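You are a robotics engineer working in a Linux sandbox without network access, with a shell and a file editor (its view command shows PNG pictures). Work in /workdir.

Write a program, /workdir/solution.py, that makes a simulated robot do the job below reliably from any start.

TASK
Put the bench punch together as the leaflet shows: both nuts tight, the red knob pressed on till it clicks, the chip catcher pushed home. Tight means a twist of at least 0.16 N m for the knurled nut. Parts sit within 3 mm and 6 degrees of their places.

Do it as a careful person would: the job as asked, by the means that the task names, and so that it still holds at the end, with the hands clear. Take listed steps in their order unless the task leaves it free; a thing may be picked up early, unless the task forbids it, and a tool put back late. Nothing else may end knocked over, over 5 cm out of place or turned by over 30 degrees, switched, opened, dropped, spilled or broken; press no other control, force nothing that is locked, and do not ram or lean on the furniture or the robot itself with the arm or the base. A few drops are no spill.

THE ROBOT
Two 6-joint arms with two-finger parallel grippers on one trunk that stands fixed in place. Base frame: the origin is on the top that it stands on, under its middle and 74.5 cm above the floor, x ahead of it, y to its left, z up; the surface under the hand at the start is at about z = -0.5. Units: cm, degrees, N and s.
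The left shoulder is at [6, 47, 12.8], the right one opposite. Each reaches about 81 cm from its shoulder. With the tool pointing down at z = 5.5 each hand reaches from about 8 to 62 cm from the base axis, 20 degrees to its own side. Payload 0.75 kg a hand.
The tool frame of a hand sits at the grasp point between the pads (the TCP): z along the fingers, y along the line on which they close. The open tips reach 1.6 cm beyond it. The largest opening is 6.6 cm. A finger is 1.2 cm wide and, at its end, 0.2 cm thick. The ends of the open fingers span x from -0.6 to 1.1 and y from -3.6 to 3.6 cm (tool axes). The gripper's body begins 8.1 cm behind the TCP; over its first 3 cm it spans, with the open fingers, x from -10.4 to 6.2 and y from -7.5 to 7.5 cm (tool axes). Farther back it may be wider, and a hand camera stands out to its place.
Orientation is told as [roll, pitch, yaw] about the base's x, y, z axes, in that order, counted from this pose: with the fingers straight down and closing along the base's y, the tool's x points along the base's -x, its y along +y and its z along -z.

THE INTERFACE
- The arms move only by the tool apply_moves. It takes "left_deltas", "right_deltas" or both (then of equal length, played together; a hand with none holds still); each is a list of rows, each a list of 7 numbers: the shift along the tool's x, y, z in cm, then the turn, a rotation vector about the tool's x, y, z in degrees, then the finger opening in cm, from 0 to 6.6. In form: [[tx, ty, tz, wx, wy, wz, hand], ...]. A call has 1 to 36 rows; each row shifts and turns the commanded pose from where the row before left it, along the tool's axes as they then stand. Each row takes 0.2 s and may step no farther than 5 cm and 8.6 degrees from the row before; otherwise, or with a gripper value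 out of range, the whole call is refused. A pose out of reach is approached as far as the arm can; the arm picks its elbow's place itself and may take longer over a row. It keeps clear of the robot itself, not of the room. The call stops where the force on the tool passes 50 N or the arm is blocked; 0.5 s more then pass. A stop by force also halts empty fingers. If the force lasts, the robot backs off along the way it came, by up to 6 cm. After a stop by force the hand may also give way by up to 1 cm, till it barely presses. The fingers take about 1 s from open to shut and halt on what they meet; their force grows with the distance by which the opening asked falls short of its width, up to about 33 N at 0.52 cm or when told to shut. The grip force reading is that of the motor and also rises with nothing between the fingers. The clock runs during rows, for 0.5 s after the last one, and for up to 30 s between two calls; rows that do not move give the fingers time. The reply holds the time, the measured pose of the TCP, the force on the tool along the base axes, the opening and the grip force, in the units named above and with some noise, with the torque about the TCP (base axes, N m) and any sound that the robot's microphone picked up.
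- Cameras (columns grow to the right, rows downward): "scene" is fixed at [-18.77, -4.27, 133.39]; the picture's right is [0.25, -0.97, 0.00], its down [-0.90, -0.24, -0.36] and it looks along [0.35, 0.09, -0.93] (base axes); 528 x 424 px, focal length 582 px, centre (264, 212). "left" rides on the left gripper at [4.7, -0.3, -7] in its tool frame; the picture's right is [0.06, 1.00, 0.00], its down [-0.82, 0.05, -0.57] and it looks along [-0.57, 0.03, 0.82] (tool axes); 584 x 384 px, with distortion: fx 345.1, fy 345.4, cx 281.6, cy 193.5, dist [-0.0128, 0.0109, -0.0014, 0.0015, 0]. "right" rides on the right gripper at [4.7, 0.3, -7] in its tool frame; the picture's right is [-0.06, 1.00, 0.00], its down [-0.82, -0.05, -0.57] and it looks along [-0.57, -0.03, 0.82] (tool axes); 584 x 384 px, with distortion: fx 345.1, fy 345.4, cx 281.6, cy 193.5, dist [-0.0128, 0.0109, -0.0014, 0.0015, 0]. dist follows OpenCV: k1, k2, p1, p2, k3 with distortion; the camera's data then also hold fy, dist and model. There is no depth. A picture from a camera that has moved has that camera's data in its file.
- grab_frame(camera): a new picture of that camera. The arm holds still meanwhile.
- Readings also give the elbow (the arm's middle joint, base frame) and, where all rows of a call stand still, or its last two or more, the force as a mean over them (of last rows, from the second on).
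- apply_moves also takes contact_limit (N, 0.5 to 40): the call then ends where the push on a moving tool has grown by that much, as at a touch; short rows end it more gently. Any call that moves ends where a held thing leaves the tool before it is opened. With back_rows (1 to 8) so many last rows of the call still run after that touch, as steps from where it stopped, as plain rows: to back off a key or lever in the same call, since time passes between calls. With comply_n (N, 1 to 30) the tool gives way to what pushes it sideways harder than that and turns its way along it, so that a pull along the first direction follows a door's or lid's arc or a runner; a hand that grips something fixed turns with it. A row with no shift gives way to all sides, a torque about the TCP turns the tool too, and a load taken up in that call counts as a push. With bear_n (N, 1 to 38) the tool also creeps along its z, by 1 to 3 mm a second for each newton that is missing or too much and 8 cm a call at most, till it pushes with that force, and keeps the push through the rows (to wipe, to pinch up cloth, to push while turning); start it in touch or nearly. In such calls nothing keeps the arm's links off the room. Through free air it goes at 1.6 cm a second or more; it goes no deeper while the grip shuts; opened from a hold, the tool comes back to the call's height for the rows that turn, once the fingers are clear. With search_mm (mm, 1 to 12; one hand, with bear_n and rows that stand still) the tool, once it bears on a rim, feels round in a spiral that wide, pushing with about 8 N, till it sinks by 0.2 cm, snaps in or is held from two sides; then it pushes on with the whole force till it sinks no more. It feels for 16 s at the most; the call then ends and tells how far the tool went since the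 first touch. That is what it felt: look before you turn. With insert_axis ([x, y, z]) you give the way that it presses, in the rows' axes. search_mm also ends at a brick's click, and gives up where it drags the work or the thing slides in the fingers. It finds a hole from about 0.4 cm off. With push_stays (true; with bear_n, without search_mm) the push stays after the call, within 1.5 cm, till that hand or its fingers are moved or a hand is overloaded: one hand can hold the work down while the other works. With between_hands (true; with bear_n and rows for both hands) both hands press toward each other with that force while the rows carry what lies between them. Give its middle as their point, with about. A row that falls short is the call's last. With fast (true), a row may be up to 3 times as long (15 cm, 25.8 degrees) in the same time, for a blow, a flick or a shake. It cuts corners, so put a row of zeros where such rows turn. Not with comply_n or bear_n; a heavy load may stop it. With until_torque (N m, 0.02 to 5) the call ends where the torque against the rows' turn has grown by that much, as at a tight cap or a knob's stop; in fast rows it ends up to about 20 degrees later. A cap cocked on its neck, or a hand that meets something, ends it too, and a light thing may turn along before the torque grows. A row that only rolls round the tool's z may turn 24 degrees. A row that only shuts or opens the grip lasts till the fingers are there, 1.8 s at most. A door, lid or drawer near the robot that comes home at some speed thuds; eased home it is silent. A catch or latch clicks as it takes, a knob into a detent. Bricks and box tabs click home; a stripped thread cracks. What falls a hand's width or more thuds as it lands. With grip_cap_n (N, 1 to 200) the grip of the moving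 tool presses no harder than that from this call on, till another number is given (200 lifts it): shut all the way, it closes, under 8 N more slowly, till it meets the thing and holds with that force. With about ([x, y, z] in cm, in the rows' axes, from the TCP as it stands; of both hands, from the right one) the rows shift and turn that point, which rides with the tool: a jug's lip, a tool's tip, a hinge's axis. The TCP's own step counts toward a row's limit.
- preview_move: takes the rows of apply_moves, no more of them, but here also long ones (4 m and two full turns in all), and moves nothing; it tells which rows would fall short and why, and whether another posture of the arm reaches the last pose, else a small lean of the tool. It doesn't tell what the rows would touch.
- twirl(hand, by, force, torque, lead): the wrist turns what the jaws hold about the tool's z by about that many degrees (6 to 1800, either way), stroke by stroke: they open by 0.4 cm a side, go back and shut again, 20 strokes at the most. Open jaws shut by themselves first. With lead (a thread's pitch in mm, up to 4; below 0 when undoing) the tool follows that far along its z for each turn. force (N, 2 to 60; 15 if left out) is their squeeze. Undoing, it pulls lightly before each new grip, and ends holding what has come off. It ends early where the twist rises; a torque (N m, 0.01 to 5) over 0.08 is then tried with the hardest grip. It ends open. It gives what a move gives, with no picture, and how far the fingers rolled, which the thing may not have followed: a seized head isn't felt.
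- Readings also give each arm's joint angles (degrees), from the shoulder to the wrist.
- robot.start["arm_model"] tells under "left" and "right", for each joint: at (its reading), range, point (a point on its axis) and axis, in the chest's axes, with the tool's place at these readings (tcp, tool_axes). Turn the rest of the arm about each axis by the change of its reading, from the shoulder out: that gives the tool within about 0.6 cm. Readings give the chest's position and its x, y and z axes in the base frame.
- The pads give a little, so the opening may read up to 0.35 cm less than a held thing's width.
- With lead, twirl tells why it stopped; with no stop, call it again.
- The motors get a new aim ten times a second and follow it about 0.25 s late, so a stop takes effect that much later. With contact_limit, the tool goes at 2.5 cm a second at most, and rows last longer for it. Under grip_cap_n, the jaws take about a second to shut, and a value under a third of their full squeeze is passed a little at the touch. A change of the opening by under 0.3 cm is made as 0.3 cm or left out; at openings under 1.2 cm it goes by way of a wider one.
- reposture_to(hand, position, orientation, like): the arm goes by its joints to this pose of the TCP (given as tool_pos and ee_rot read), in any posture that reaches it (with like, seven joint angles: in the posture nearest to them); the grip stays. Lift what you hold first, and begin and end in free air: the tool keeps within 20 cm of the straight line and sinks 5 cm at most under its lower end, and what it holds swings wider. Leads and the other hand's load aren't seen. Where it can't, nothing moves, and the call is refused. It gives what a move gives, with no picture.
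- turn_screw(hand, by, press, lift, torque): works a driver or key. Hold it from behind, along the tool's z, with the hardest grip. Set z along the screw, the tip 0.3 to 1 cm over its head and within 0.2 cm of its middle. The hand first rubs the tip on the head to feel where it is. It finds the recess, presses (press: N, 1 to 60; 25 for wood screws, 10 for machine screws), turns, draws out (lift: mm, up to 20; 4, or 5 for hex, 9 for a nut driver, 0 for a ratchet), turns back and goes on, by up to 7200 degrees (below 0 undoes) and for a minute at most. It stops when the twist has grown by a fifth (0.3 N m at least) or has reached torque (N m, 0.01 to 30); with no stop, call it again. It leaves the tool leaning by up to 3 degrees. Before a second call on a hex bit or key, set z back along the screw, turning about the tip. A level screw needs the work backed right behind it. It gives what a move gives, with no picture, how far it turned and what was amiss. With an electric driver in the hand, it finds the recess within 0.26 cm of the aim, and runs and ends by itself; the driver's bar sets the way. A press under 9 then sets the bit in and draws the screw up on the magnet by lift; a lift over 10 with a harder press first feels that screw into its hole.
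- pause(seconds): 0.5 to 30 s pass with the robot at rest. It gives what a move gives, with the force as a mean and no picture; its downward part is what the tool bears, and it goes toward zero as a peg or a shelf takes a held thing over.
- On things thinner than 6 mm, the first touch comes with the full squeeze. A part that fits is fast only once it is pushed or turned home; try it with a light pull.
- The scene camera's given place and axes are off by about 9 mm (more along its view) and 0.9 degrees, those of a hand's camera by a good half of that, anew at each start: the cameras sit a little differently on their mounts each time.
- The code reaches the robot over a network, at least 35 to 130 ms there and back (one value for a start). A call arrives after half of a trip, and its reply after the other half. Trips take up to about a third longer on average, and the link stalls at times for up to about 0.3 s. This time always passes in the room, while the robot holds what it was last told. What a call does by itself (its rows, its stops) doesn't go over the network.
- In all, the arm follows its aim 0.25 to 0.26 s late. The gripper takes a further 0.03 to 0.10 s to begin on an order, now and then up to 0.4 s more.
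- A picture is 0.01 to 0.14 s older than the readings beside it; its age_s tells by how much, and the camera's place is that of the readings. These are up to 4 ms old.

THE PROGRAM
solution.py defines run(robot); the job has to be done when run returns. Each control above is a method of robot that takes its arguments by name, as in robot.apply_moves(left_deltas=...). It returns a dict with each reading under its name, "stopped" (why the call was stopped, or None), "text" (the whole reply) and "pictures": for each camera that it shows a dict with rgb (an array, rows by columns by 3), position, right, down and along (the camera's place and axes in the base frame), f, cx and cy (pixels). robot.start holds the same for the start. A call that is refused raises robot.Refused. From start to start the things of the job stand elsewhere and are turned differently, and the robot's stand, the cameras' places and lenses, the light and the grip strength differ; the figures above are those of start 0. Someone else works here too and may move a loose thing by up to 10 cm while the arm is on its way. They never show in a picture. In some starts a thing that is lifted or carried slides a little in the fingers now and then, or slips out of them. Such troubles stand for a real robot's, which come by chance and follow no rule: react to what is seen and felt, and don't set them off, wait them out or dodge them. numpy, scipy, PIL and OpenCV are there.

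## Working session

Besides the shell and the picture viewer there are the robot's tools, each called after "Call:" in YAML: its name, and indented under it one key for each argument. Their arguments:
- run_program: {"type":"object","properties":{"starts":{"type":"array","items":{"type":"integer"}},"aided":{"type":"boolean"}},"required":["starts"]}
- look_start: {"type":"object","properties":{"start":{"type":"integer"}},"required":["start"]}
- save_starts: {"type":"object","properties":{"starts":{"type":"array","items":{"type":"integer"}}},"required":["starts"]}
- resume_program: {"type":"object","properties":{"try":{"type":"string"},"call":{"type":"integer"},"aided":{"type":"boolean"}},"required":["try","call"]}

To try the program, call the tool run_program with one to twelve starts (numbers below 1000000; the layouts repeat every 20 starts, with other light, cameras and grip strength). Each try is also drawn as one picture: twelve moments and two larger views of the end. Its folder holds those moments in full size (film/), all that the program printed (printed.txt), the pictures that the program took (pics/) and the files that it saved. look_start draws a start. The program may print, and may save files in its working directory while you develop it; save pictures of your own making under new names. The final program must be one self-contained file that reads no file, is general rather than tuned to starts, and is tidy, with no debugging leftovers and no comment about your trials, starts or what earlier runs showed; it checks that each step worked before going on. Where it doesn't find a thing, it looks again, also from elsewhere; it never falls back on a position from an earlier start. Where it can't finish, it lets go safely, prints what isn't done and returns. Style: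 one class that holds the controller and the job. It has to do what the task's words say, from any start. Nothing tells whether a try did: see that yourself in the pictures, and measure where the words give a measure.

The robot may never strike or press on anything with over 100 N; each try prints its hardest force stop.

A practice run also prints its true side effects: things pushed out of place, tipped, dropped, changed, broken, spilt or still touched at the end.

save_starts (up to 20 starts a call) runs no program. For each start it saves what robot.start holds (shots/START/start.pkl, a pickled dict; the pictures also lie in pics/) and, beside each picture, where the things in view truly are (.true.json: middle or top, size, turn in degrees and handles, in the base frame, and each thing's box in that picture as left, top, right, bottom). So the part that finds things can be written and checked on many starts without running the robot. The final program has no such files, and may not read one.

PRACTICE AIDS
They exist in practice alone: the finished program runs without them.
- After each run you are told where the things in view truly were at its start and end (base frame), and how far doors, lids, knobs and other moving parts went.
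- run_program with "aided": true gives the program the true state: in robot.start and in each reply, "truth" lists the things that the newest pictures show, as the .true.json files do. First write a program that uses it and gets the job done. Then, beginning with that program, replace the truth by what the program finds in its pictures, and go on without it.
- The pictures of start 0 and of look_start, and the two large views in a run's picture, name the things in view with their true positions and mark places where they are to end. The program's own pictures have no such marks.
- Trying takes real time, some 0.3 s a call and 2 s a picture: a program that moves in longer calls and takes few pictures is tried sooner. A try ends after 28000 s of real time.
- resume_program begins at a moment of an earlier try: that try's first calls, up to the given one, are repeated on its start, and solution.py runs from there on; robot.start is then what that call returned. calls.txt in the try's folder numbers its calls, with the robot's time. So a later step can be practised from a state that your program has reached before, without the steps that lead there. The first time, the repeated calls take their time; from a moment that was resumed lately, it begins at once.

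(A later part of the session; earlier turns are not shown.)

```bash
cd /workdir && ls && wc -l src/*.py solution.py
```

```text
__pycache__
build.py
dev
mont.py
pics
runs
shots
solution.py
src
start0
tmp
    83 src/a_math.py
   245 src/b_edges.py
   104 src/c_arm.py
   129 src/d_parts.py
   282 src/f_move.py
   470 src/g_see.py
   232 src/h_hand.py
   419 src/i_job.py
  1921 solution.py
  3885 total
```

```bash
cd /workdir && cat src/g_see.py
```

```text
    # ------------------------------------------------------------------------ looking

    def look(self, hand):
        picture = self.robot.grab_frame(camera=hand.name)["pictures"][hand.name]
        view = make_view(picture)
        view.hand, view.read = hand, inverse(hand.chain, camera_pose(picture) @ hand.told_mount)
        view.load = self.load_of(hand)
        if view.read is None:
            view.read = hand.read
        mask_fingers(view, hand.finger_mount, hand.width)
        return view

    def camera(self, view):
        """The pose of the bench in a view's camera frame."""
        if view.hand is None:
            return view.fixed
        return view.hand.mount @ inv(forward(view.hand.chain, view.read + view.hand.offsets))

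    def stance(self, hand, point, lean, roll, spin):
        """An orientation of the tool at a point: leaning away from the shoulder and sideways, spun about itself."""
        return turn(EZ, heading(point - hand.chain.shoulder)) @ turn(EX, roll) @ turn(EY, 180 - lean) @ turn(EZ, spin)

    def effort(self, hand, joints):
        return np.abs(joints - self.joints(hand)).max() / 100

    def look_at(self, hand, point, distance, cost, ignore=()):
        """Take a picture of a point from the free place with the least cost(line of sight, tool pose).

        If there is none at this distance, it is tried from farther off.
        """
        options, lens = [], inv(hand.mount)
        for angles in itertools.product((-10, 5, 20, 35, 50), (-20, 0, 20), range(-160, 161, 20)):
            pose = self.stance(hand, point, *angles)
            pose = shift(point - apply(pose @ lens, EZ * distance)) @ pose
            joints = self.solve(hand, pose)
            if joints is not None:
                options.append((cost((pose @ lens)[:3, 2], pose) + self.effort(hand, joints), joints, pose @ lens))
        for _, joints, eye in sorted(options, key=lambda option: option[0]):
            sight_line = point + np.outer(np.arange(2.5, distance, 0.5), -eye[:3, 2])
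            if (self.room_at(sight_line, ignore).min() > 0.3
                    and self.clearances(hand, [joints], hand.width, self.load_of(hand)).min() > TRAVEL_GAP
                    and self.route(hand, joints) is not None and not self.fouls_stand(hand, joints, OPEN)):
                self.travel(hand, joints)
                return [self.look(hand)]
        return self.look_at(hand, point, distance + 5, cost, ignore) if distance < 25 else []

    def fit(self, thing, views, pose, spread, reaches=(8, 5, 3, 2, 2), pivot=None):
        """Fit a thing to the views; spread counts along the axes of the pivot, or else along the thing's own."""
        pivot, sightings = pose if pivot is None else pivot, []
        for view in views:
            camera = self.camera(view)
            view.blockers = [(other, inv(camera @ other.pose)) for other in self.things if other.pose is not None]
            if view.load:
                view.blockers.append((view.load[0], inv(view.hand.mount @ view.load[1])))
            sightings.append((view, thing, camera, inv(pivot) @ pose))
            if thing is self.base:
                sightings += [(view, rider, camera, inv(pivot) @ pose @ STEPS[rider.step].seat)
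                              for rider in self.fitted()]
        found = fit_pose(pivot, sightings, spread, reaches)
        found.kind, found.pose = thing.kind, found.pose @ inv(pivot) @ pose
        found.merit = (found.count * (1 - 0.4 / max(found.share, 0.01)) * thing.shape.spacing
                       * (1 + 0.4 * (thing.kind == "spring")))
        return found

    def match(self, shape, views, poses, offsets, blur, detail=70):
        """Try each pose at all offsets; returns (score, pose at its best offset) with the best first."""
        cameras, ranking = [self.camera(view) for view in views], []
        for pose in poses:
            sums, counts = np.zeros((2, len(offsets)))
            for view, camera in zip(views, cameras):
                placed, steps = camera @ pose, offsets @ camera[:3, :3].T
                middles = apply(placed, shape.middle) + steps
                ahead = np.all(np.abs(middles[:, :2]) < middles[:, 2:] * [0.85, 0.6] + norm(shape.high - shape.middle),
                               axis=1)
                if not ahead.any():
                    continue
                points, tangents = outline(shape, apply(inv(placed), -steps[ahead].mean(0)))
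                if len(points):
                    chosen = np.linspace(0, len(points) - 1, detail).astype(int)
                    fits, seen = match_shifts(view, apply(placed, points[chosen]), tangents[chosen] @ placed[:3, :3].T,
                                              steps[ahead], blur)
                    sums[ahead] += fits
                    counts[ahead] += seen
            scores = sums / (counts + 0.5 * detail * np.sqrt(len(views)) + 1)
            ranking.append((scores.max(), shift(offsets[scores.argmax()]) @ pose))
        return sorted(ranking, key=lambda entry: -entry[0])

    # ------------------------------------------------------------------------ calibration

    def calibrate_mount(self, hand):
        """Find where the camera really sits from the fingers in its picture."""
        fingers, view = finger_edges(hand.width), make_view(self.robot.start["pictures"][hand.name])
        told, offsets = hand.told_mount, lattice(span(1.6, 0.08), span(1.6, 0.08), span(2.4, 0.2))
        fits, _ = match_shifts(view, apply(told, fingers.shape.points[::3]),
                               fingers.shape.tangents[::3] @ told[:3, :3].T, offsets, 2.5)
        hand.mount = hand.finger_mount = fit_pose(shift(offsets[fits.argmax()]) @ told,
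                                                  [(view, fingers, np.eye(4), np.eye(4))], [0.4] * 3 + [0.3] * 3).pose

    def sight(self, thing, view, guesses, reaches=(10, 6, 4, 3, 2, 2)):
        """Note where one picture shows a fixture, as a clue to the errors of the joints' readings."""
        self.sightings = [old for old in self.sightings if old.read is not view.read or old.thing is not thing]
        found = max((self.fit(thing, [view], guess, [1.5] * 3 + [4] * 3, reaches) for guess in guesses),
                    key=lambda fit: fit.count * fit.share)
        if found.share > 0.45 and found.count > 70:
            noise = found.covariance + np.diag([0.05] * 3 + [0.15] * 3) ** 2
            self.sightings.append(Record(thing=thing, hand=view.hand, read=view.read, seen=self.camera(view) @ found.pose,
                                         whiten=inv(np.linalg.cholesky(noise))))
            if thing.pose is None:
                thing.pose = self.on_table(found.pose)

    def adjust(self):
        """Solve for the joint offsets, camera mounts, table height and fixture poses that explain all sightings."""
        fixtures = self.all_of(*FIXTURES)
        spread = np.r_[np.tile([2.0] * 6 + [0.05] * 3 + [0.3] * 3, 2), 1.0, [100.0] * 3 * len(fixtures)]
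        for tolerance in (100, 30, 10, 4, 4, 4):
            strayed = np.hstack([np.r_[hand.offsets, to_twist(inv(hand.finger_mount) @ hand.mount)] for hand in self.hands]
                                + [self.table + 0.5, np.zeros(3 * len(fixtures))])
            slopes, gaps = [np.diag(1 / spread)], [-strayed / spread]
            for sighting in self.sightings:
                hand, pose = sighting.hand, sighting.thing.pose
                *frames, tool = link_frames(hand.chain, sighting.read + hand.offsets)
                slope = np.zeros((6, len(spread)))
                arm, place = 12 * (hand is self.hands[1]), 25 + 3 * FIXTURES.index(sighting.thing.kind)
                for joint, (link, axis) in enumerate(zip(frames, JOINT_AXES)):
                    slope[:, arm + joint] = -adjoint(inv(pose) @ link)[:, 3 + axis]
                slope[:, arm + 6:arm + 12] = adjoint(inv(pose) @ tool)
                slope[[2, 0, 1, 5], [24, place, place + 1, place + 2]] = 1
                gap = sighting.whiten @ to_twist(inv(hand.mount @ inv(tool) @ pose) @ sighting.seen)
                sighting.error = norm(gap)
                weight = (1 + (sighting.error / tolerance) ** 2) ** -0.5
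                slopes.append(weight * sighting.whiten @ slope)
                gaps.append(weight * gap)
            step = np.linalg.lstsq(np.vstack(slopes), np.hstack(gaps), rcond=None)[0]
            for hand, change in zip(self.hands, step[:24].reshape(2, 12)):
                hand.offsets, hand.mount = hand.offsets + change[:6], hand.mount @ from_twist(change[6:])
            self.table += step[24]
            for thing, (x, y, yaw) in zip(fixtures, step[25:].reshape(-1, 3)):
                if thing.pose is not None:
                    thing.pose = thing.pose @ from_twist([x, y, step[24], 0, 0, yaw])

    def calibrate_arm(self, hand):
        """Look at the base from many sides and learn from it how far the joints are from their readings."""
        base, middle, views = self.base, np.array([28, 0, self.table]), []
        for distance, *angles in ((38, 25, 0, 150), (29, 20, 20, 100), (30, 5, 0, 40), (34, 5, -20, -20),
                                  (26, 25, 20, -80), (24, 40, -15, -150)):
            point = middle if base.pose is None else apply(base.pose, EZ * DECK_Z)
            wish = self.stance(hand, point, *np.multiply(angles, (1, -SIDES[hand.name], -SIDES[hand.name])))
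            for view in self.look_at(hand, point, distance, lambda _, pose: 9 * norm((pose - wish)[:3, :3]), [base]):
                if base.pose is None:
                    poses, reach = [shift(middle) @ turn(EZ, yaw) for yaw in range(0, 360, 5)], 16
                else:
                    poses, reach = [base.pose @ turn(EZ, yaw) for yaw in span(12, 4)], 6
                ranking = self.match(base.shape, [view], poses, lattice(span(reach, 0.5), span(reach, 0.5)), 3, 200)
                self.sight(base, view, [pose for _, pose in ranking[:reach // 2]])
                self.adjust()
                views.append(view)
        if base.pose is None:
            raise RuntimeError("the base was not found")
        for view in views:
            self.sight(base, view, [base.pose], (5, 3, 2, 2))
        self.adjust()
        log("calibrated", hand.name, hand.offsets, self.table, np.array([s.error for s in self.sightings]))  #dbg
        return views

    # ------------------------------------------------------------------------ finding things

    def floor_at(self, points):
        """The height of what lies under each point: the table, a board, the base or a flat part."""
        heights = np.full(len(points), self.table)
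        for thing in self.all_of(*FIXTURES, *FLAT):
            if thing.pose is not None:
                local = apply(inv(thing.pose), np.c_[points[:, :2], heights])[:, :2]
                for box in thing.shape.boxes:
                    inside = np.all((local > box[:2, 0]) & (local < box[:2, 1]), axis=1)
                    top = local @ thing.pose[2, :2] + thing.pose[2, 2] * box[2, 1] + thing.pose[2, 3]
                    heights = np.where(inside, np.maximum(heights, top), heights)
        return heights

    def views_of(self, point, views, most):
        """The views that show a point best: near, and with its surroundings in the picture."""
        ranking = []
        for view in views:
            local = apply(self.camera(view), point + lattice(span(1.5, 1.5), span(1.5, 1.5)))
            view.blockers = [(thing, inv(self.camera(view) @ thing.pose))
                             for thing in self.all_of("base", "leaflet") if thing.pose is not None]
            ranking.append((in_sight(view, local).mean() ** 2 / norm(local[4]), view))
        return [view for worth, view in sorted(ranking, key=lambda entry: -entry[0])[:most] if worth > 0.008]

    def warmth(self, points, views):
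        """How much redder than blue the views show each point: near 1 for yellow and red, 0 for grey."""
        sums, counts = np.zeros((2, len(points)))
        for view in views:
            local, view.blockers = apply(self.camera(view), points), []
            red, _, blue = np.float32(sample(view.rgb, project(view, local))).T
            seen = in_sight(view, local)
            sums, counts = sums + seen * (red - blue) / (red + 10), counts + seen
        return sums / np.maximum(counts, 1)

    def find_leaflet(self, views):
        """Find the leaflet, and with it the wall at its back, so that the arms keep clear of both."""
        leaflet, wall = self.all_of("leaflet", "wall")
        poses = [turn(EZ, yaw - 90) @ turn(EX, 61) for yaw in span(30, 2)]
        offsets = lattice(np.arange(32, 66, 0.6), span(36, 0.6), [self.table + 0.4])
        best = max((self.fit(leaflet, views, pose, [0.5] * 3 + [1] * 3)
                    for _, pose in self.match(leaflet.shape, views, poses, offsets, 4, 150)[:5]), key=lambda fit: fit.merit)
        log("leaflet", best.share, best.merit, best.pose[:3, 3])  #dbg
        if best.merit > max(20, leaflet.merit):
            leaflet.pose, leaflet.merit = best.pose, best.merit
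            wall.pose = self.on_table(best.pose @ shift(leaflet.shape.high * EY)) @ shift(0, 5, 0)

    def strange_edges(self, view, opaque):
        """For each pixel: direction and curl of the edges that no known thing explains, and whether the bench shows."""
        camera, view.blockers = self.camera(view), []
        known = [thing for thing in self.things if thing.pose is not None]
        rows, columns = np.indices(view.free.shape)[:, 2::4, 2::4]
        rays = np.c_[columns.ravel(), rows.ravel(), np.ones(rows.size)] @ inv(view.lens).T * 90
        clear = np.uint8(apply(inv(camera), unit(rays) * 46)[:, 2] < self.table)
        for thing in [Record(kind="stand", shape=STAND, pose=np.eye(4))] + known:
            if thing.kind in ("stand", "leaflet", *opaque):
                back = inv(camera @ thing.pose)
                clear[hidden_by(thing.shape, apply(back, rays), back[:3, 3], 1.5 if thing.kind == "leaflet" else 0.35)] = 0
        free = view.free * cv2.resize(clear.reshape(rows.shape), view.free.shape[::-1])
        edges = np.float32(edge_field(view, 0)) * free[..., None]
        for thing in known:
            for pixel in visible_edges(view, thing, camera @ thing.pose)[1]:
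                cv2.circle(edges, np.round(pixel).astype(int).tolist(), 5, (0, 0), -1)
        strength = norm(edges, axis=2, keepdims=True)
        spread = cv2.GaussianBlur(np.dstack([edges, strength]) * strength ** 2 / 1e4, (0, 0), 9)
        curl = spread[..., 2] - norm(spread[..., :2], axis=2)
        return np.dstack([cv2.GaussianBlur(edges, (0, 0), 5) * 12, (curl - np.median(curl)) * free, free])

    def overviews(self, views, heights, opaque=SOLID):
        """The strange edges of all views merged as if seen from far above, once for each height over the table."""
        downward = frame(np.c_[-EY, -EX, -EZ], [30, 0, 1000 + self.table])
        lens, totals = np.array([[4000, 0, 240], [0, 4000, 128], [0, 0, 1.0]]), np.zeros((len(heights), 256, 480, 4))
        for view in views:
            edges, link = self.strange_edges(view, opaque), self.camera(view) @ downward
            spin = heading([link[0, 0] + link[1, 1], link[1, 0] - link[0, 1]])
            edges[..., :2] = edges[..., :2] @ turn(EZ, 2 * spin)[:2, :2]
            for total, height in zip(totals, heights):
                warp = view.lens @ (link[:3, :3] @ inv(lens) * (1000 - height) + np.outer(link[:3, 3], EZ))
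                total += cv2.warpPerspective(edges, warp, (480, 256), flags=cv2.WARP_INVERSE_MAP)
        rows, columns = np.indices((256, 480)).reshape(2, -1)
        points = apply(downward, np.c_[columns, rows, np.ones(len(rows))] @ inv(lens).T * 1000)
        return [Record(hand=None, fixed=inv(downward), lens=lens, points=points,
                       fields={1: np.int16(np.dstack([2 * mean[..., :2] * (mean[..., 3:] > 0), np.ones((256, 480))]))},
                       density=cv2.GaussianBlur(mean[..., 2], (0, 0), 1.5).ravel())
                for mean in totals / (totals[..., 3:] + 0.7)]

    def settle_flat(self, thing, views, pose):
        """The best fit of a board or a flat part near a pose; a part may lean on something."""
        free, views = thing.kind in FLAT, self.views_of(pose[:3, 3], views, 6)
        offsets = lattice(span(2.4, 0.3), span(1.2, 0.3), span(1.2 * free, 0.3)) @ pose[:3, :3].T
        poses = [pose @ about(thing.shape.middle, turn(EX, roll) @ turn(EY, pitch))
                 for roll in span(30 * free, 10) for pitch in span(4 * free, 4)]
        guesses = [pose] + [guess for _, guess in self.match(thing.shape, views, poses, offsets, 3, 100)[:3]]
        spread = [1] * 3 + [0.2 + 6 * free] * 2 + [4]
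        best = max((self.fit(thing, views, guess, spread) for guess in guesses), key=lambda fit: fit.merit)
        if thing.kind == "catcher":
            guesses = [best.pose @ shift(nudge) @ about(1.135 * EY, turn(EZ, yaw))
                       for yaw in (0, 180) for nudge in (0 * EZ, *0.2 * np.eye(3), *-0.2 * np.eye(3))]
            best = max((self.fit(thing, views, guess, spread, (4, 3, 2, 2)) for guess in guesses), key=lambda fit: fit.merit)
        return best

    def find_flat(self, thing, views):
        """Search the views for a board or a flat part, anywhere and turned any way."""
        thing.pose, top, ranking, fits = None, np.median(thing.shape.boxes[:1 + 3 * (thing.kind == "catcher"), 2, 1]), [], []
        lifts = np.array([0.0] if thing.kind in BOARDS else [0, 0.8, 1.7])
        turns = [turn(EZ, yaw) for yaw in range(0, 180 if thing.kind in ("bar", "guide") else 360, 3)]
        offsets = lattice(np.arange(8, 58, 0.7), span(56, 0.7), [self.table])
        if thing.kind in FLAT:
            offsets = offsets[(self.warmth(offsets + 2 * EZ, views) > 0.4) == (thing.kind == "bar")]
        for lift, overview in zip(lifts, self.overviews(views, lifts + top)):
            ranking += self.match(thing.shape, [overview], turns, offsets + lift * EZ, 1, 80)
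        while ranking and len(fits) < 6:
            _, pose = max(ranking, key=lambda entry: entry[0])
            ranking = [entry for entry in ranking if norm((entry[1] - pose)[:2] * [10, 0, 0, 1]) > 1.5]
            fits.append(self.settle_flat(thing, views, pose))
            fits[-1].merit *= fits[-1].pose[2, 3] > self.table - 0.4
        best = max(fits, key=lambda fit: fit.merit)
        log("flat", thing.kind, best.share, np.array([f.merit for f in fits]), best.pose[:3, 3])  #dbg
        if best.merit > 10:
            thing.pose = best.pose

    def identify(self, views, spot):
        """The best fit of any round part still to be fitted, lying in any way, to what the views show at a spot."""
        views, fits = self.views_of(spot, views, 4), []
        if not views:
            return None
        floors = np.unique(np.round(self.floor_at(spot + lattice(span(1.6, 0.8), span(1.6, 0.8))), 1))[:3]
        blur = 2 if norm(apply(self.camera(views[0]), spot)) > 20 else 3
        for kind in sorted({step.kind for step in self.open_steps()} & set(ROUND)):
            part, steps = make_thing(kind), span(1.6, 0.2) * (1.5 if kind == "knob" else 1)
            offsets = lattice(spot[0] + steps, spot[1] + steps, floors)
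            poses = [resting(part.shape, turn(EZ, 360 * i / count) @ turn(EY, tilt))
                     for tilt, count in RESTS[kind] for i in range(count)]
            for _, pose in self.match(part.shape, views, poses, offsets, blur, 48)[:4]:
                fits.append(self.fit(part, views, pose, [0.5] * 3 + [10, 10, 0.01], (6, 4, 3, 2, 2)))
        return max(fits, key=lambda fit: fit.merit - 3 * (self.missing(fit.kind) <= 0), default=None)

    def gather(self, views, opaque=SOLID):
        """Add to the known things the round parts that the views show where edges curl for no known reason."""
        tried = [np.zeros(3)]
        for _ in range(4):
            overviews = self.overviews(views, (0.8, 1.8, 3.0) if opaque is SOLID else (1.8, 4.0, 6.5), opaque)
            points, density = overviews[0].points, np.max([overview.density for overview in overviews], axis=0)
            density *= (points[:, 0] > 1) & (cdist(points, tried).min(1) > 1.3)
            for _ in range(7):
                if density.max() < 1.2 or all(self.sure_of(kind) for kind in ROUND):
                    return
                tried.append(points[density.argmax()])
                found = self.identify(views, np.r_[tried[-1][:2], self.floor_at(tried[-1][None]) + 1])
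                log("spot", density.max(), tried[-1][:2], found and (found.kind, round(found.merit), round(float(found.share), 2)))  #dbg
                density *= norm(points - tried[-1], axis=1) > 3.2
                if found and found.merit > SURE / 2:
                    self.note(make_thing(found.kind, found.pose, found.merit))

    def sure_of(self, kind):
        """Whether all parts of a kind have been seen beyond doubt."""
        return sum(part.merit > SURE for part in self.all_of(kind)) >= sum(step.kind == kind for step in STEPS)

    def note(self, part):
        """Keep a newly seen round part in mind; of two that would fill the same room, the surer one stays."""
        core = 0.8 * part.shape.points + 0.2 * part.shape.middle
        rivals = [other for other in self.all_of(*ROUND) if other.pose is not None and other is not part
                  and distance_to(other.shape, apply(inv(other.pose) @ part.pose, core)).min() < 0]
        if all(rival.merit < part.merit for rival in rivals):
            self.forget(part, *rivals)
            self.things.append(part)

    def forget(self, *parts):
        self.things = [thing for thing in self.things if not any(thing is part for part in parts)]

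    def survey(self, hand, places, facing=0):
        """Pictures from above of the places (x, y), if need be with the camera facing a given way along x."""
        self.park(self.other(hand))
        hand.opening = OPEN
        return [view for x, y in places for view in self.look_at(
            hand, np.array([x, y, self.table]), 29, lambda sight, _: 6 * abs(sight[2] + 0.9) - 4 * facing * sight[0],
            self.all_of(*BOARDS, *SOLID))]

    def learn_bench(self):
        """Calibrate both arms and find out where everything lies."""
        views = []
        for hand in self.hands:
            self.calibrate_mount(hand)
        for hand in self.hands:
            self.park(self.other(hand))
            self.find_leaflet(self.calibrate_arm(hand))
            views += self.survey(hand, SURVEY * [1, SIDES[hand.name]])
        for view in views:
            self.sight(self.base, view, [self.base.pose])
        self.adjust()
        for kind in ("parts board", "bar", "catcher", "bar board", "guide"):
            self.find_flat(self.all_of(kind)[0], views)
        for reaches in ((10, 6, 4, 3, 2, 2), (4, 3, 2)):
            for board in self.lying(*BOARDS):
                board.pose = self.on_table(board.pose)
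                for view in views:
                    self.sight(board, view, [board.pose], reaches)
            self.adjust()
        for part in self.lying(*FLAT):
            part.pose = self.fit(part, self.views_of(part.pose[:3, 3], views, 5), part.pose, [0.5] * 3 + [3] * 3).pose
        log("bench", self.hands[0].offsets, self.hands[1].offsets, self.table, self.base.pose[:2, 3], heading(self.base.pose[:, 0]))  #dbg
        self.sightings = []
        self.gather(views)

    def lying(self, *kinds):
        """The things of these kinds that lie loose at a known place."""
        return [thing for thing in self.all_of(*kinds) if thing.pose is not None and thing.step is None]

    def fitted(self):
        return [thing for thing in self.things if thing.step is not None]

    def on_table(self, pose):
        return shift(pose[:2, 3], self.table) @ turn(EZ, heading(pose[:3, 0]))

    def nearer_hand(self, point):
        return min(self.hands,
                   key=lambda hand: norm(hand.chain.shoulder - point) + 0.5 * norm(self.tool(hand)[:3, 3] - point))

    def close_view(self, hand, part, views):
        """One more picture of a part from near by, from a side that the views do not show yet."""
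        sights = [inv(self.camera(view))[:3, 2] for view in views]
        self.park(self.other(hand))
        hand.opening = OPEN
        return self.look_at(hand, middle_of(part), 24 if part.kind in FLAT else 15, lambda sight, _: (
            3 * abs(sight[2] + 0.75) + 5 * sum(max(0, sight @ other - 0.7) for other in sights)), [part])

    def inspect(self, part):
        """Look at a loose part until it is plain what it is and how it lies; False if it is not there."""
        spot, pose, kind, views, found = middle_of(part), part.pose, part.kind, [], None
        for count in range(1, 5):
            views += self.close_view(self.nearer_hand(spot), part, views)
            if count > 1:
                part.pose = None
                found = self.settle_flat(part, views, pose) if kind in FLAT else self.identify(views, spot)
                part.pose = pose
                if found and (found.merit > 11 or found.merit < count):
                    break
        log("inspect", kind, len(views), *((found.kind, found.share, found.merit, "tilt", angle_between(found.pose[:3, 2], EZ), found.pose[:3, 3], (found.pose - pose)[:3, 3]) if found else ()))  #dbg
        if not found or found.merit < 5:
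            self.lose(part, spot)
            return False
        part.kind, part.shape, part.pose = found.kind, SHAPES[found.kind], found.pose
        part.merit = SURE * (found.merit > 11) + 1.6 * found.merit
        if kind in ROUND:
            self.note(part)
        return part.kind == kind

    def lose(self, part, spot):
        self.last_seen[part.kind], part.pose, part.step = spot, None, None
        if part.kind in ROUND:
            self.forget(part)

    def missing(self, kind):
        """How many of the parts of a kind that are still to be fitted lie at no known place."""
        return sum(step.kind == kind for step in self.open_steps()) - len(self.lying(kind))

    def comb(self, kind, views):
        """Forget parts that the views show to be gone, search them for a missing one, and look closer at doubtful ones."""
        for part in self.lying(*ROUND):
            if self.fit(part, self.views_of(middle_of(part), views, 4), part.pose, [0.3] * 3 + [3, 3, 0.01]).merit < -5:
                self.lose(part, middle_of(part))
        if kind in FLAT:
            return self.find_flat(self.all_of(kind)[0], views)
        for opaque in (SOLID, ROUND):
            if self.missing(kind) > 0:
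                self.gather(views, opaque)
                self.clear_doubts(kind)

    def clear_doubts(self, kind):
        for part in self.lying(*ROUND):
            if kind in ROUND and part.merit <= SURE and self.missing(kind) > 0:
                self.inspect(part)

    def search(self, kind):
        """Look for a missing part: around where it was last seen, among the doubtful things, then everywhere."""
        spot = self.last_seen.pop(kind, None)
        if spot is not None and self.missing(kind) > 0:
            self.comb(kind, self.survey(self.nearer_hand(spot), spot[:2] + [(0, 0), (-7, -7), (-7, 7), (7, 7), (7, -7)]))
        if not self.lying(kind):
            self.clear_doubts(kind)
        for facing in (1, -1):
            if not self.lying(kind):
                self.comb(kind, [view for hand in self.hands
                                 for view in self.survey(hand, WIDE_SURVEY * [1, SIDES[hand.name]], facing)])
        if not self.lying(kind):
            raise RuntimeError("no %s was found" % kind)

    def track_base(self, views, reach=1.5):
        """Follow the base, which slides easily; returns its pose as these views show it."""
        base, steps = self.base, span(reach, 0.08 + reach / 40)
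        parts = [(base.shape, 0 * EZ)] + [(part.shape, STEPS[part.step].seat[:3, 3]) for part in self.fitted()]
        punch = make_shape(boxes=np.vstack([shape.boxes + place[:, None] for shape, place in parts]),
                           rods=np.vstack([shape.rods + [x, y, 0, z, z] for shape, (x, y, z) in parts]))
        poses = [base.pose @ turn(EZ, yaw) for yaw in span(4 * reach, 1.5 + reach / 24)]
        guesses = [pose for _, pose in self.match(punch, views, poses, lattice(steps, steps), 3, 400)[:2 + int(reach / 3)]]
        stayed, *moved = [self.fit(base, views, guess, [0.15, 0.15, 0.06, 0.3, 0.3, 0.5]) for guess in [base.pose] + guesses]
        found = max(moved + [stayed], key=lambda fit: max(1.15 * fit.merit + 3, 11) if fit is stayed else fit.merit)
        log("  base", found.share, found.count, found is stayed, to_twist(inv(base.pose) @ found.pose))  #dbg
        if found.merit < -6:
            raise RuntimeError("the base is not where it was")
        if found.merit < 2:
            return base.pose
        base.pose = self.on_table(found.pose)
        for part in self.fitted():
            part.pose = base.pose @ STEPS[part.step].seat
        return found.pose
```

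```bash
cd /workdir && cat src/d_parts.py
```

```text
# ---------------------------------------------------------------------------- the things on the bench
# Each thing's frame is in the middle of its underside, z up as the leaflet shows it. The base's slot faces -y.

POST_X, DIE_X = 10.2, 4.0
FLOOR_Z, ROOF_Z, DECK_Z, PEDESTAL_Z, SHOULDER_Z, POST_Z = 0.52, 2.52, 3.4, 4.49, 10.75, 11.92
PAIR = (-1, 1)
ROUND = ("bush", "spring", "pin", "nut", "knob")
FLAT = ("bar", "guide", "catcher")
BOARDS = ("parts board", "bar board")
FIXTURES = ("base", *BOARDS)
SOLID = ("base", *FLAT, *ROUND)
TIGHT, WRIST_FRICTION = 0.16, 0.12                            # N m
HOLD_DOWN = 28                                                # N on the base while the catcher goes in
SEATED = 0.35                                                 # how near its place a part may be let go
TRIES = 6                                                     # of each step
SURE = 18                                                     # merit of a fit that leaves no doubt


def mirrored(x0, x1, *rest):
    return [(-x1, -x0, *rest), (x0, x1, *rest)]


SHAPES = {
    "base": make_shape(
        boxes=[(-11.8, 11.8, -5, 5, 0.22, FLOOR_Z), *mirrored(6.04, 11.8, -5, 5, 0.4, ROOF_Z),
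               *mirrored(5.65, 7, -3.95, 4.9, 0.4, ROOF_Z), (-7, 7, 3.5, 5, 0.4, ROOF_Z),
               (-11.8, 11.8, -2.98, 5, ROOF_Z, DECK_Z), (-10, 10, 1.36, 2.97, DECK_Z, PEDESTAL_Z),
               *mirrored(9.14, 11.54, -1.98, 2.97, DECK_Z, PEDESTAL_Z)],
        rods=[(s * POST_X, 0, 0.395, PEDESTAL_Z, POST_Z - 0.05) for s in PAIR],
        rings=[(s * DIE_X, 0, 0.76, DECK_Z) for s in PAIR]),
    "bush": make_shape(rods=[(0, 0, 0.67, 0, 0.82), (0, 0, 1.1, 0.8, 1.7)],
                       rings=[(0, 0, 0.31, 0), (0, 0, 0.31, 1.7)], spacing=0.13),
    "guide": make_shape(boxes=[(-11.39, 11.39, -1.79, 1.79, 0, 1.36)],
                        rods=[(s * DIE_X, 0, 0.45, 1.36, 1.8) for s in PAIR],
                        rings=[(s * x, 0, r, z) for s in PAIR for x, r, z in (
                            (POST_X, 0.42, 0), (POST_X, 0.42, 1.36), (DIE_X, 0.31, 0), (DIE_X, 0.31, 1.8))]),
    "spring": make_shape(rods=[(0, 0, 0.82, 0.08, 2.32)], rings=[(0, 0, 0.64, 0.08), (0, 0, 0.64, 2.32)], spacing=0.13),
    "pin": make_shape(rods=[(0, 0, 0.3, 0.08, 3.62), (0, 0, 0.85, 3.6, 4.6)], rings=[(0, 0, 0.75, 4.7)], spacing=0.13),
    "bar": make_shape(boxes=[(-11.38, 11.38, -1.99, 1.99, 0, 1.09)], rods=[(0, 0, 0.4, 1.09, 2.05)],
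                      rings=[(s * POST_X, 0, 0.44, z) for s in PAIR for z in (0, 1.09)]),
    "nut": make_shape(rods=[(0, 0, 0.81, 0, 0.42), (0, 0, 1.34, 0.4, 1.4)],
                      rings=[(0, 0, 0.43, 0), (0, 0, 0.43, 1.4)], spacing=0.13),
    "knob": make_shape(rods=[(0, 0, 1.11, 0, 1.35), (0, 0, 2.17, 1.33, 2.18)], rings=[(0, 0, 1.27, 2.7)], spacing=0.2),
    "catcher": make_shape(boxes=[(-5.4, 5.4, -2.15, 4.42, 0, 0.2), *mirrored(5.22, 5.4, -2.15, 4.42, 0, 1.8),
                                 (-5.4, 5.4, -2.15, -1.97, 0, 1.8), (-5.4, 5.4, 4.24, 4.42, 0, 1.8),
                                 (-1.18, 1.18, -4.45, -2.15, 0.25, 1.5)]),
    "parts board": make_shape(
        boxes=[(-8.48, 8.48, -13.48, 13.48, 0, 0.8), *mirrored(1.91, 5.09, -4.09, -0.91, 0.8, 1.68),
               *mirrored(2.11, 4.89, 8.11, 10.89, 0.8, 3.58)],
        rods=[(s * 3.5, 3.5, 0.4, 0.8, 1.9) for s in PAIR],
        rings=[(s * 3.5, y, r, z) for s in PAIR for y, r, z in ((-2.5, 0.76, 1.68), (9.5, 0.345, 3.58))], spacing=0.4),
    "bar board": make_shape(boxes=[(-12.48, 12.48, -13.48, 13.48, 0, 0.8), *mirrored(6.1, 6.9, 0.05, 4.65, 0.8, 1.78),
                                   *mirrored(6.1, 6.9, 7.65, 12.2, 0.8, 1.78)], spacing=0.4),
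    "leaflet": make_shape(boxes=[(-21, 21, 0, 29.7, -0.3, 0)], spacing=0.7),
    "wall": make_shape(boxes=[(-100, 100, 0, 20, 0, 80)], spacing=10),
}

# The ways in which a round part may come to rest: its tilt, and in how many directions that is tried.
RESTS = {
    "bush": ((0, 1), (30, 6), (62, 12), (90, 12), (120, 12), (150, 6), (180, 1)),
    "spring": ((0, 1), (30, 6), (62, 12), (90, 13)),
    "pin": ((0, 1), (66, 24), (82, 24), (97, 24), (180, 1)),
    "nut": ((0, 1), (25, 6), (50, 12), (90, 12), (125, 12), (155, 6), (180, 1)),
    "knob": ((0, 1), (28, 8), (54, 14), (90, 14), (150, 8), (180, 1)),
}

# Where the pads can hold each part, how wide it is there, how it is turned between them, and how far it may pitch.
# Only the first hold serves to fit the part; the others serve to lay it down more handily.
ACROSS, ALONG = [turn(EZ, 0), turn(EZ, 180)], [turn(EZ, 90), turn(EZ, 270)]
ENDWISE = [spin @ turn(EX, 90) for spin in ACROSS]
HOLDS = {
    "base": [((0, 2.165, 4.15), 1.61, ACROSS, 40)],
    "bush": [((0, 0, z), 2.18, ACROSS[:1], 180) for z in (1.32, 0.95)] + [((0, 0.1, 0.85), 1.7, ENDWISE, 0)],
    "guide": [((x, 0, 0.7), 3.58, ACROSS[:1], 40) for x in (0, -2.2, 2.2)],
    "spring": [((0, 0, 1.3), 1.64, ACROSS[:1], 140), ((0, 0.1, 1.2), 2.4, ENDWISE, 0)],
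    "pin": [((0, 0, z), 1.69, ACROSS[:1], 180) for z in (4.15, 3.8)] + [((0, 0.3, 2.35), 4.7, ENDWISE, 0)],
    "bar": [((x, 0, 0.6), 3.98, ACROSS[:1], 40) for x in (0, -2.6, 2.6)],
    "nut": [((0, 0, z), 2.64, ACROSS[:1], 180) for z in (0.85, 0.55)] + [((0, 0.1, 0.7), 1.4, ENDWISE, 0)],
    "knob": [((0, 0, z), 4.36, ACROSS[:1], 180) for z in (1.6, 1.4)],
    "catcher": [((0, -3.6, 0.95), 2.36, ALONG, 40), ((0, 4.33, 1.0), 0.2, ACROSS, 40),
                *(((s * 5.31, 0.8, 1.0), 0.2, ALONG, 40) for s in PAIR)],
}

# The turns that leave a part looking the same.
SPINS = [turn(EZ, angle) for angle in range(0, 360, 15)]
SYMMETRIES = {**dict.fromkeys(ROUND, SPINS), "guide": SPINS[::12], "bar": SPINS[::12], "catcher": SPINS[:1],
              "spring": SPINS + [about(1.2 * EZ, turn(EY, 180)) @ spin for spin in SPINS]}

# The leaflet's steps: part, its place on the base, and where, seen from that place, it starts to fit.
# A part may be let go short of its place: it drops the rest of the way, or the catcher gets a new grip.
STEPS = [Record(number=number, kind=kind, seat=shift(place), entry=entry, short=unit(entry) * [0, 2.8, 0.3])
         for number, (kind, place, entry) in enumerate((
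             *(("bush", (s * DIE_X, 0, 2.6), 0.8 * EZ) for s in PAIR),
             ("guide", (0, 0, 4.56), (POST_Z - 4.56) * EZ),
             *(("spring", (s * DIE_X, 0, 5.97), 0.43 * EZ) for s in PAIR),
             *(("pin", (s * DIE_X, 0, 4.8), 1.5 * EZ) for s in PAIR),
             ("bar", (0, 0, 9.5), (POST_Z - 9.5) * EZ),
             *(("nut", (s * POST_X, 0, 10.7), (POST_Z - 10.7) * EZ) for s in PAIR),
             ("knob", (0, 0, 10.65), 0.9 * EZ),
             ("catcher", (0, -2.25, FLOOR_Z + 0.1), -7.15 * EY)))]

# How deep a part has to be on its posts or in its slot to stay there when it is let go.
CAUGHT_AT = {"guide": 0.4, "bar": 0.4, "nut": 0.15, "knob": 0.4, "catcher": 0.7}

# The places (x, y) that the left hand's camera looks at to see its half of the bench.
SURVEY = np.array([(15, 14), (28, 14), (41, 14), (41, 27), (28, 27), (15, 27), (20, 38), (30, 40), (41, 40)])
WIDE_SURVEY = np.array([(11, 30), (11, 10), (25, 5), (38, 5), (36, 20), (24, 22), (26, 37),
                        (28, 52), (42, 48), (48, 35), (48, 20)])


def make_thing(kind, pose=None, merit=0):
    return Record(kind=kind, shape=SHAPES[kind], pose=pose, merit=merit, step=None)


def mating_spots(kind):
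    """The spots of a part, in its own frame, that have to meet a post, a hole or the slot."""
    return np.outer(PAIR, EX) * POST_X if kind in ("guide", "bar") else np.zeros((1, 3))


def middle_of(thing):
    return apply(thing.pose, thing.shape.middle)


def resting(shape, attitude):
    """A shape in an attitude, with its middle over the origin and its lowest point at z = 0."""
    x, y, _ = apply(attitude, shape.middle)
    return shift(-x, -y, -apply(attitude, shape.points)[:, 2].min()) @ attitude
```

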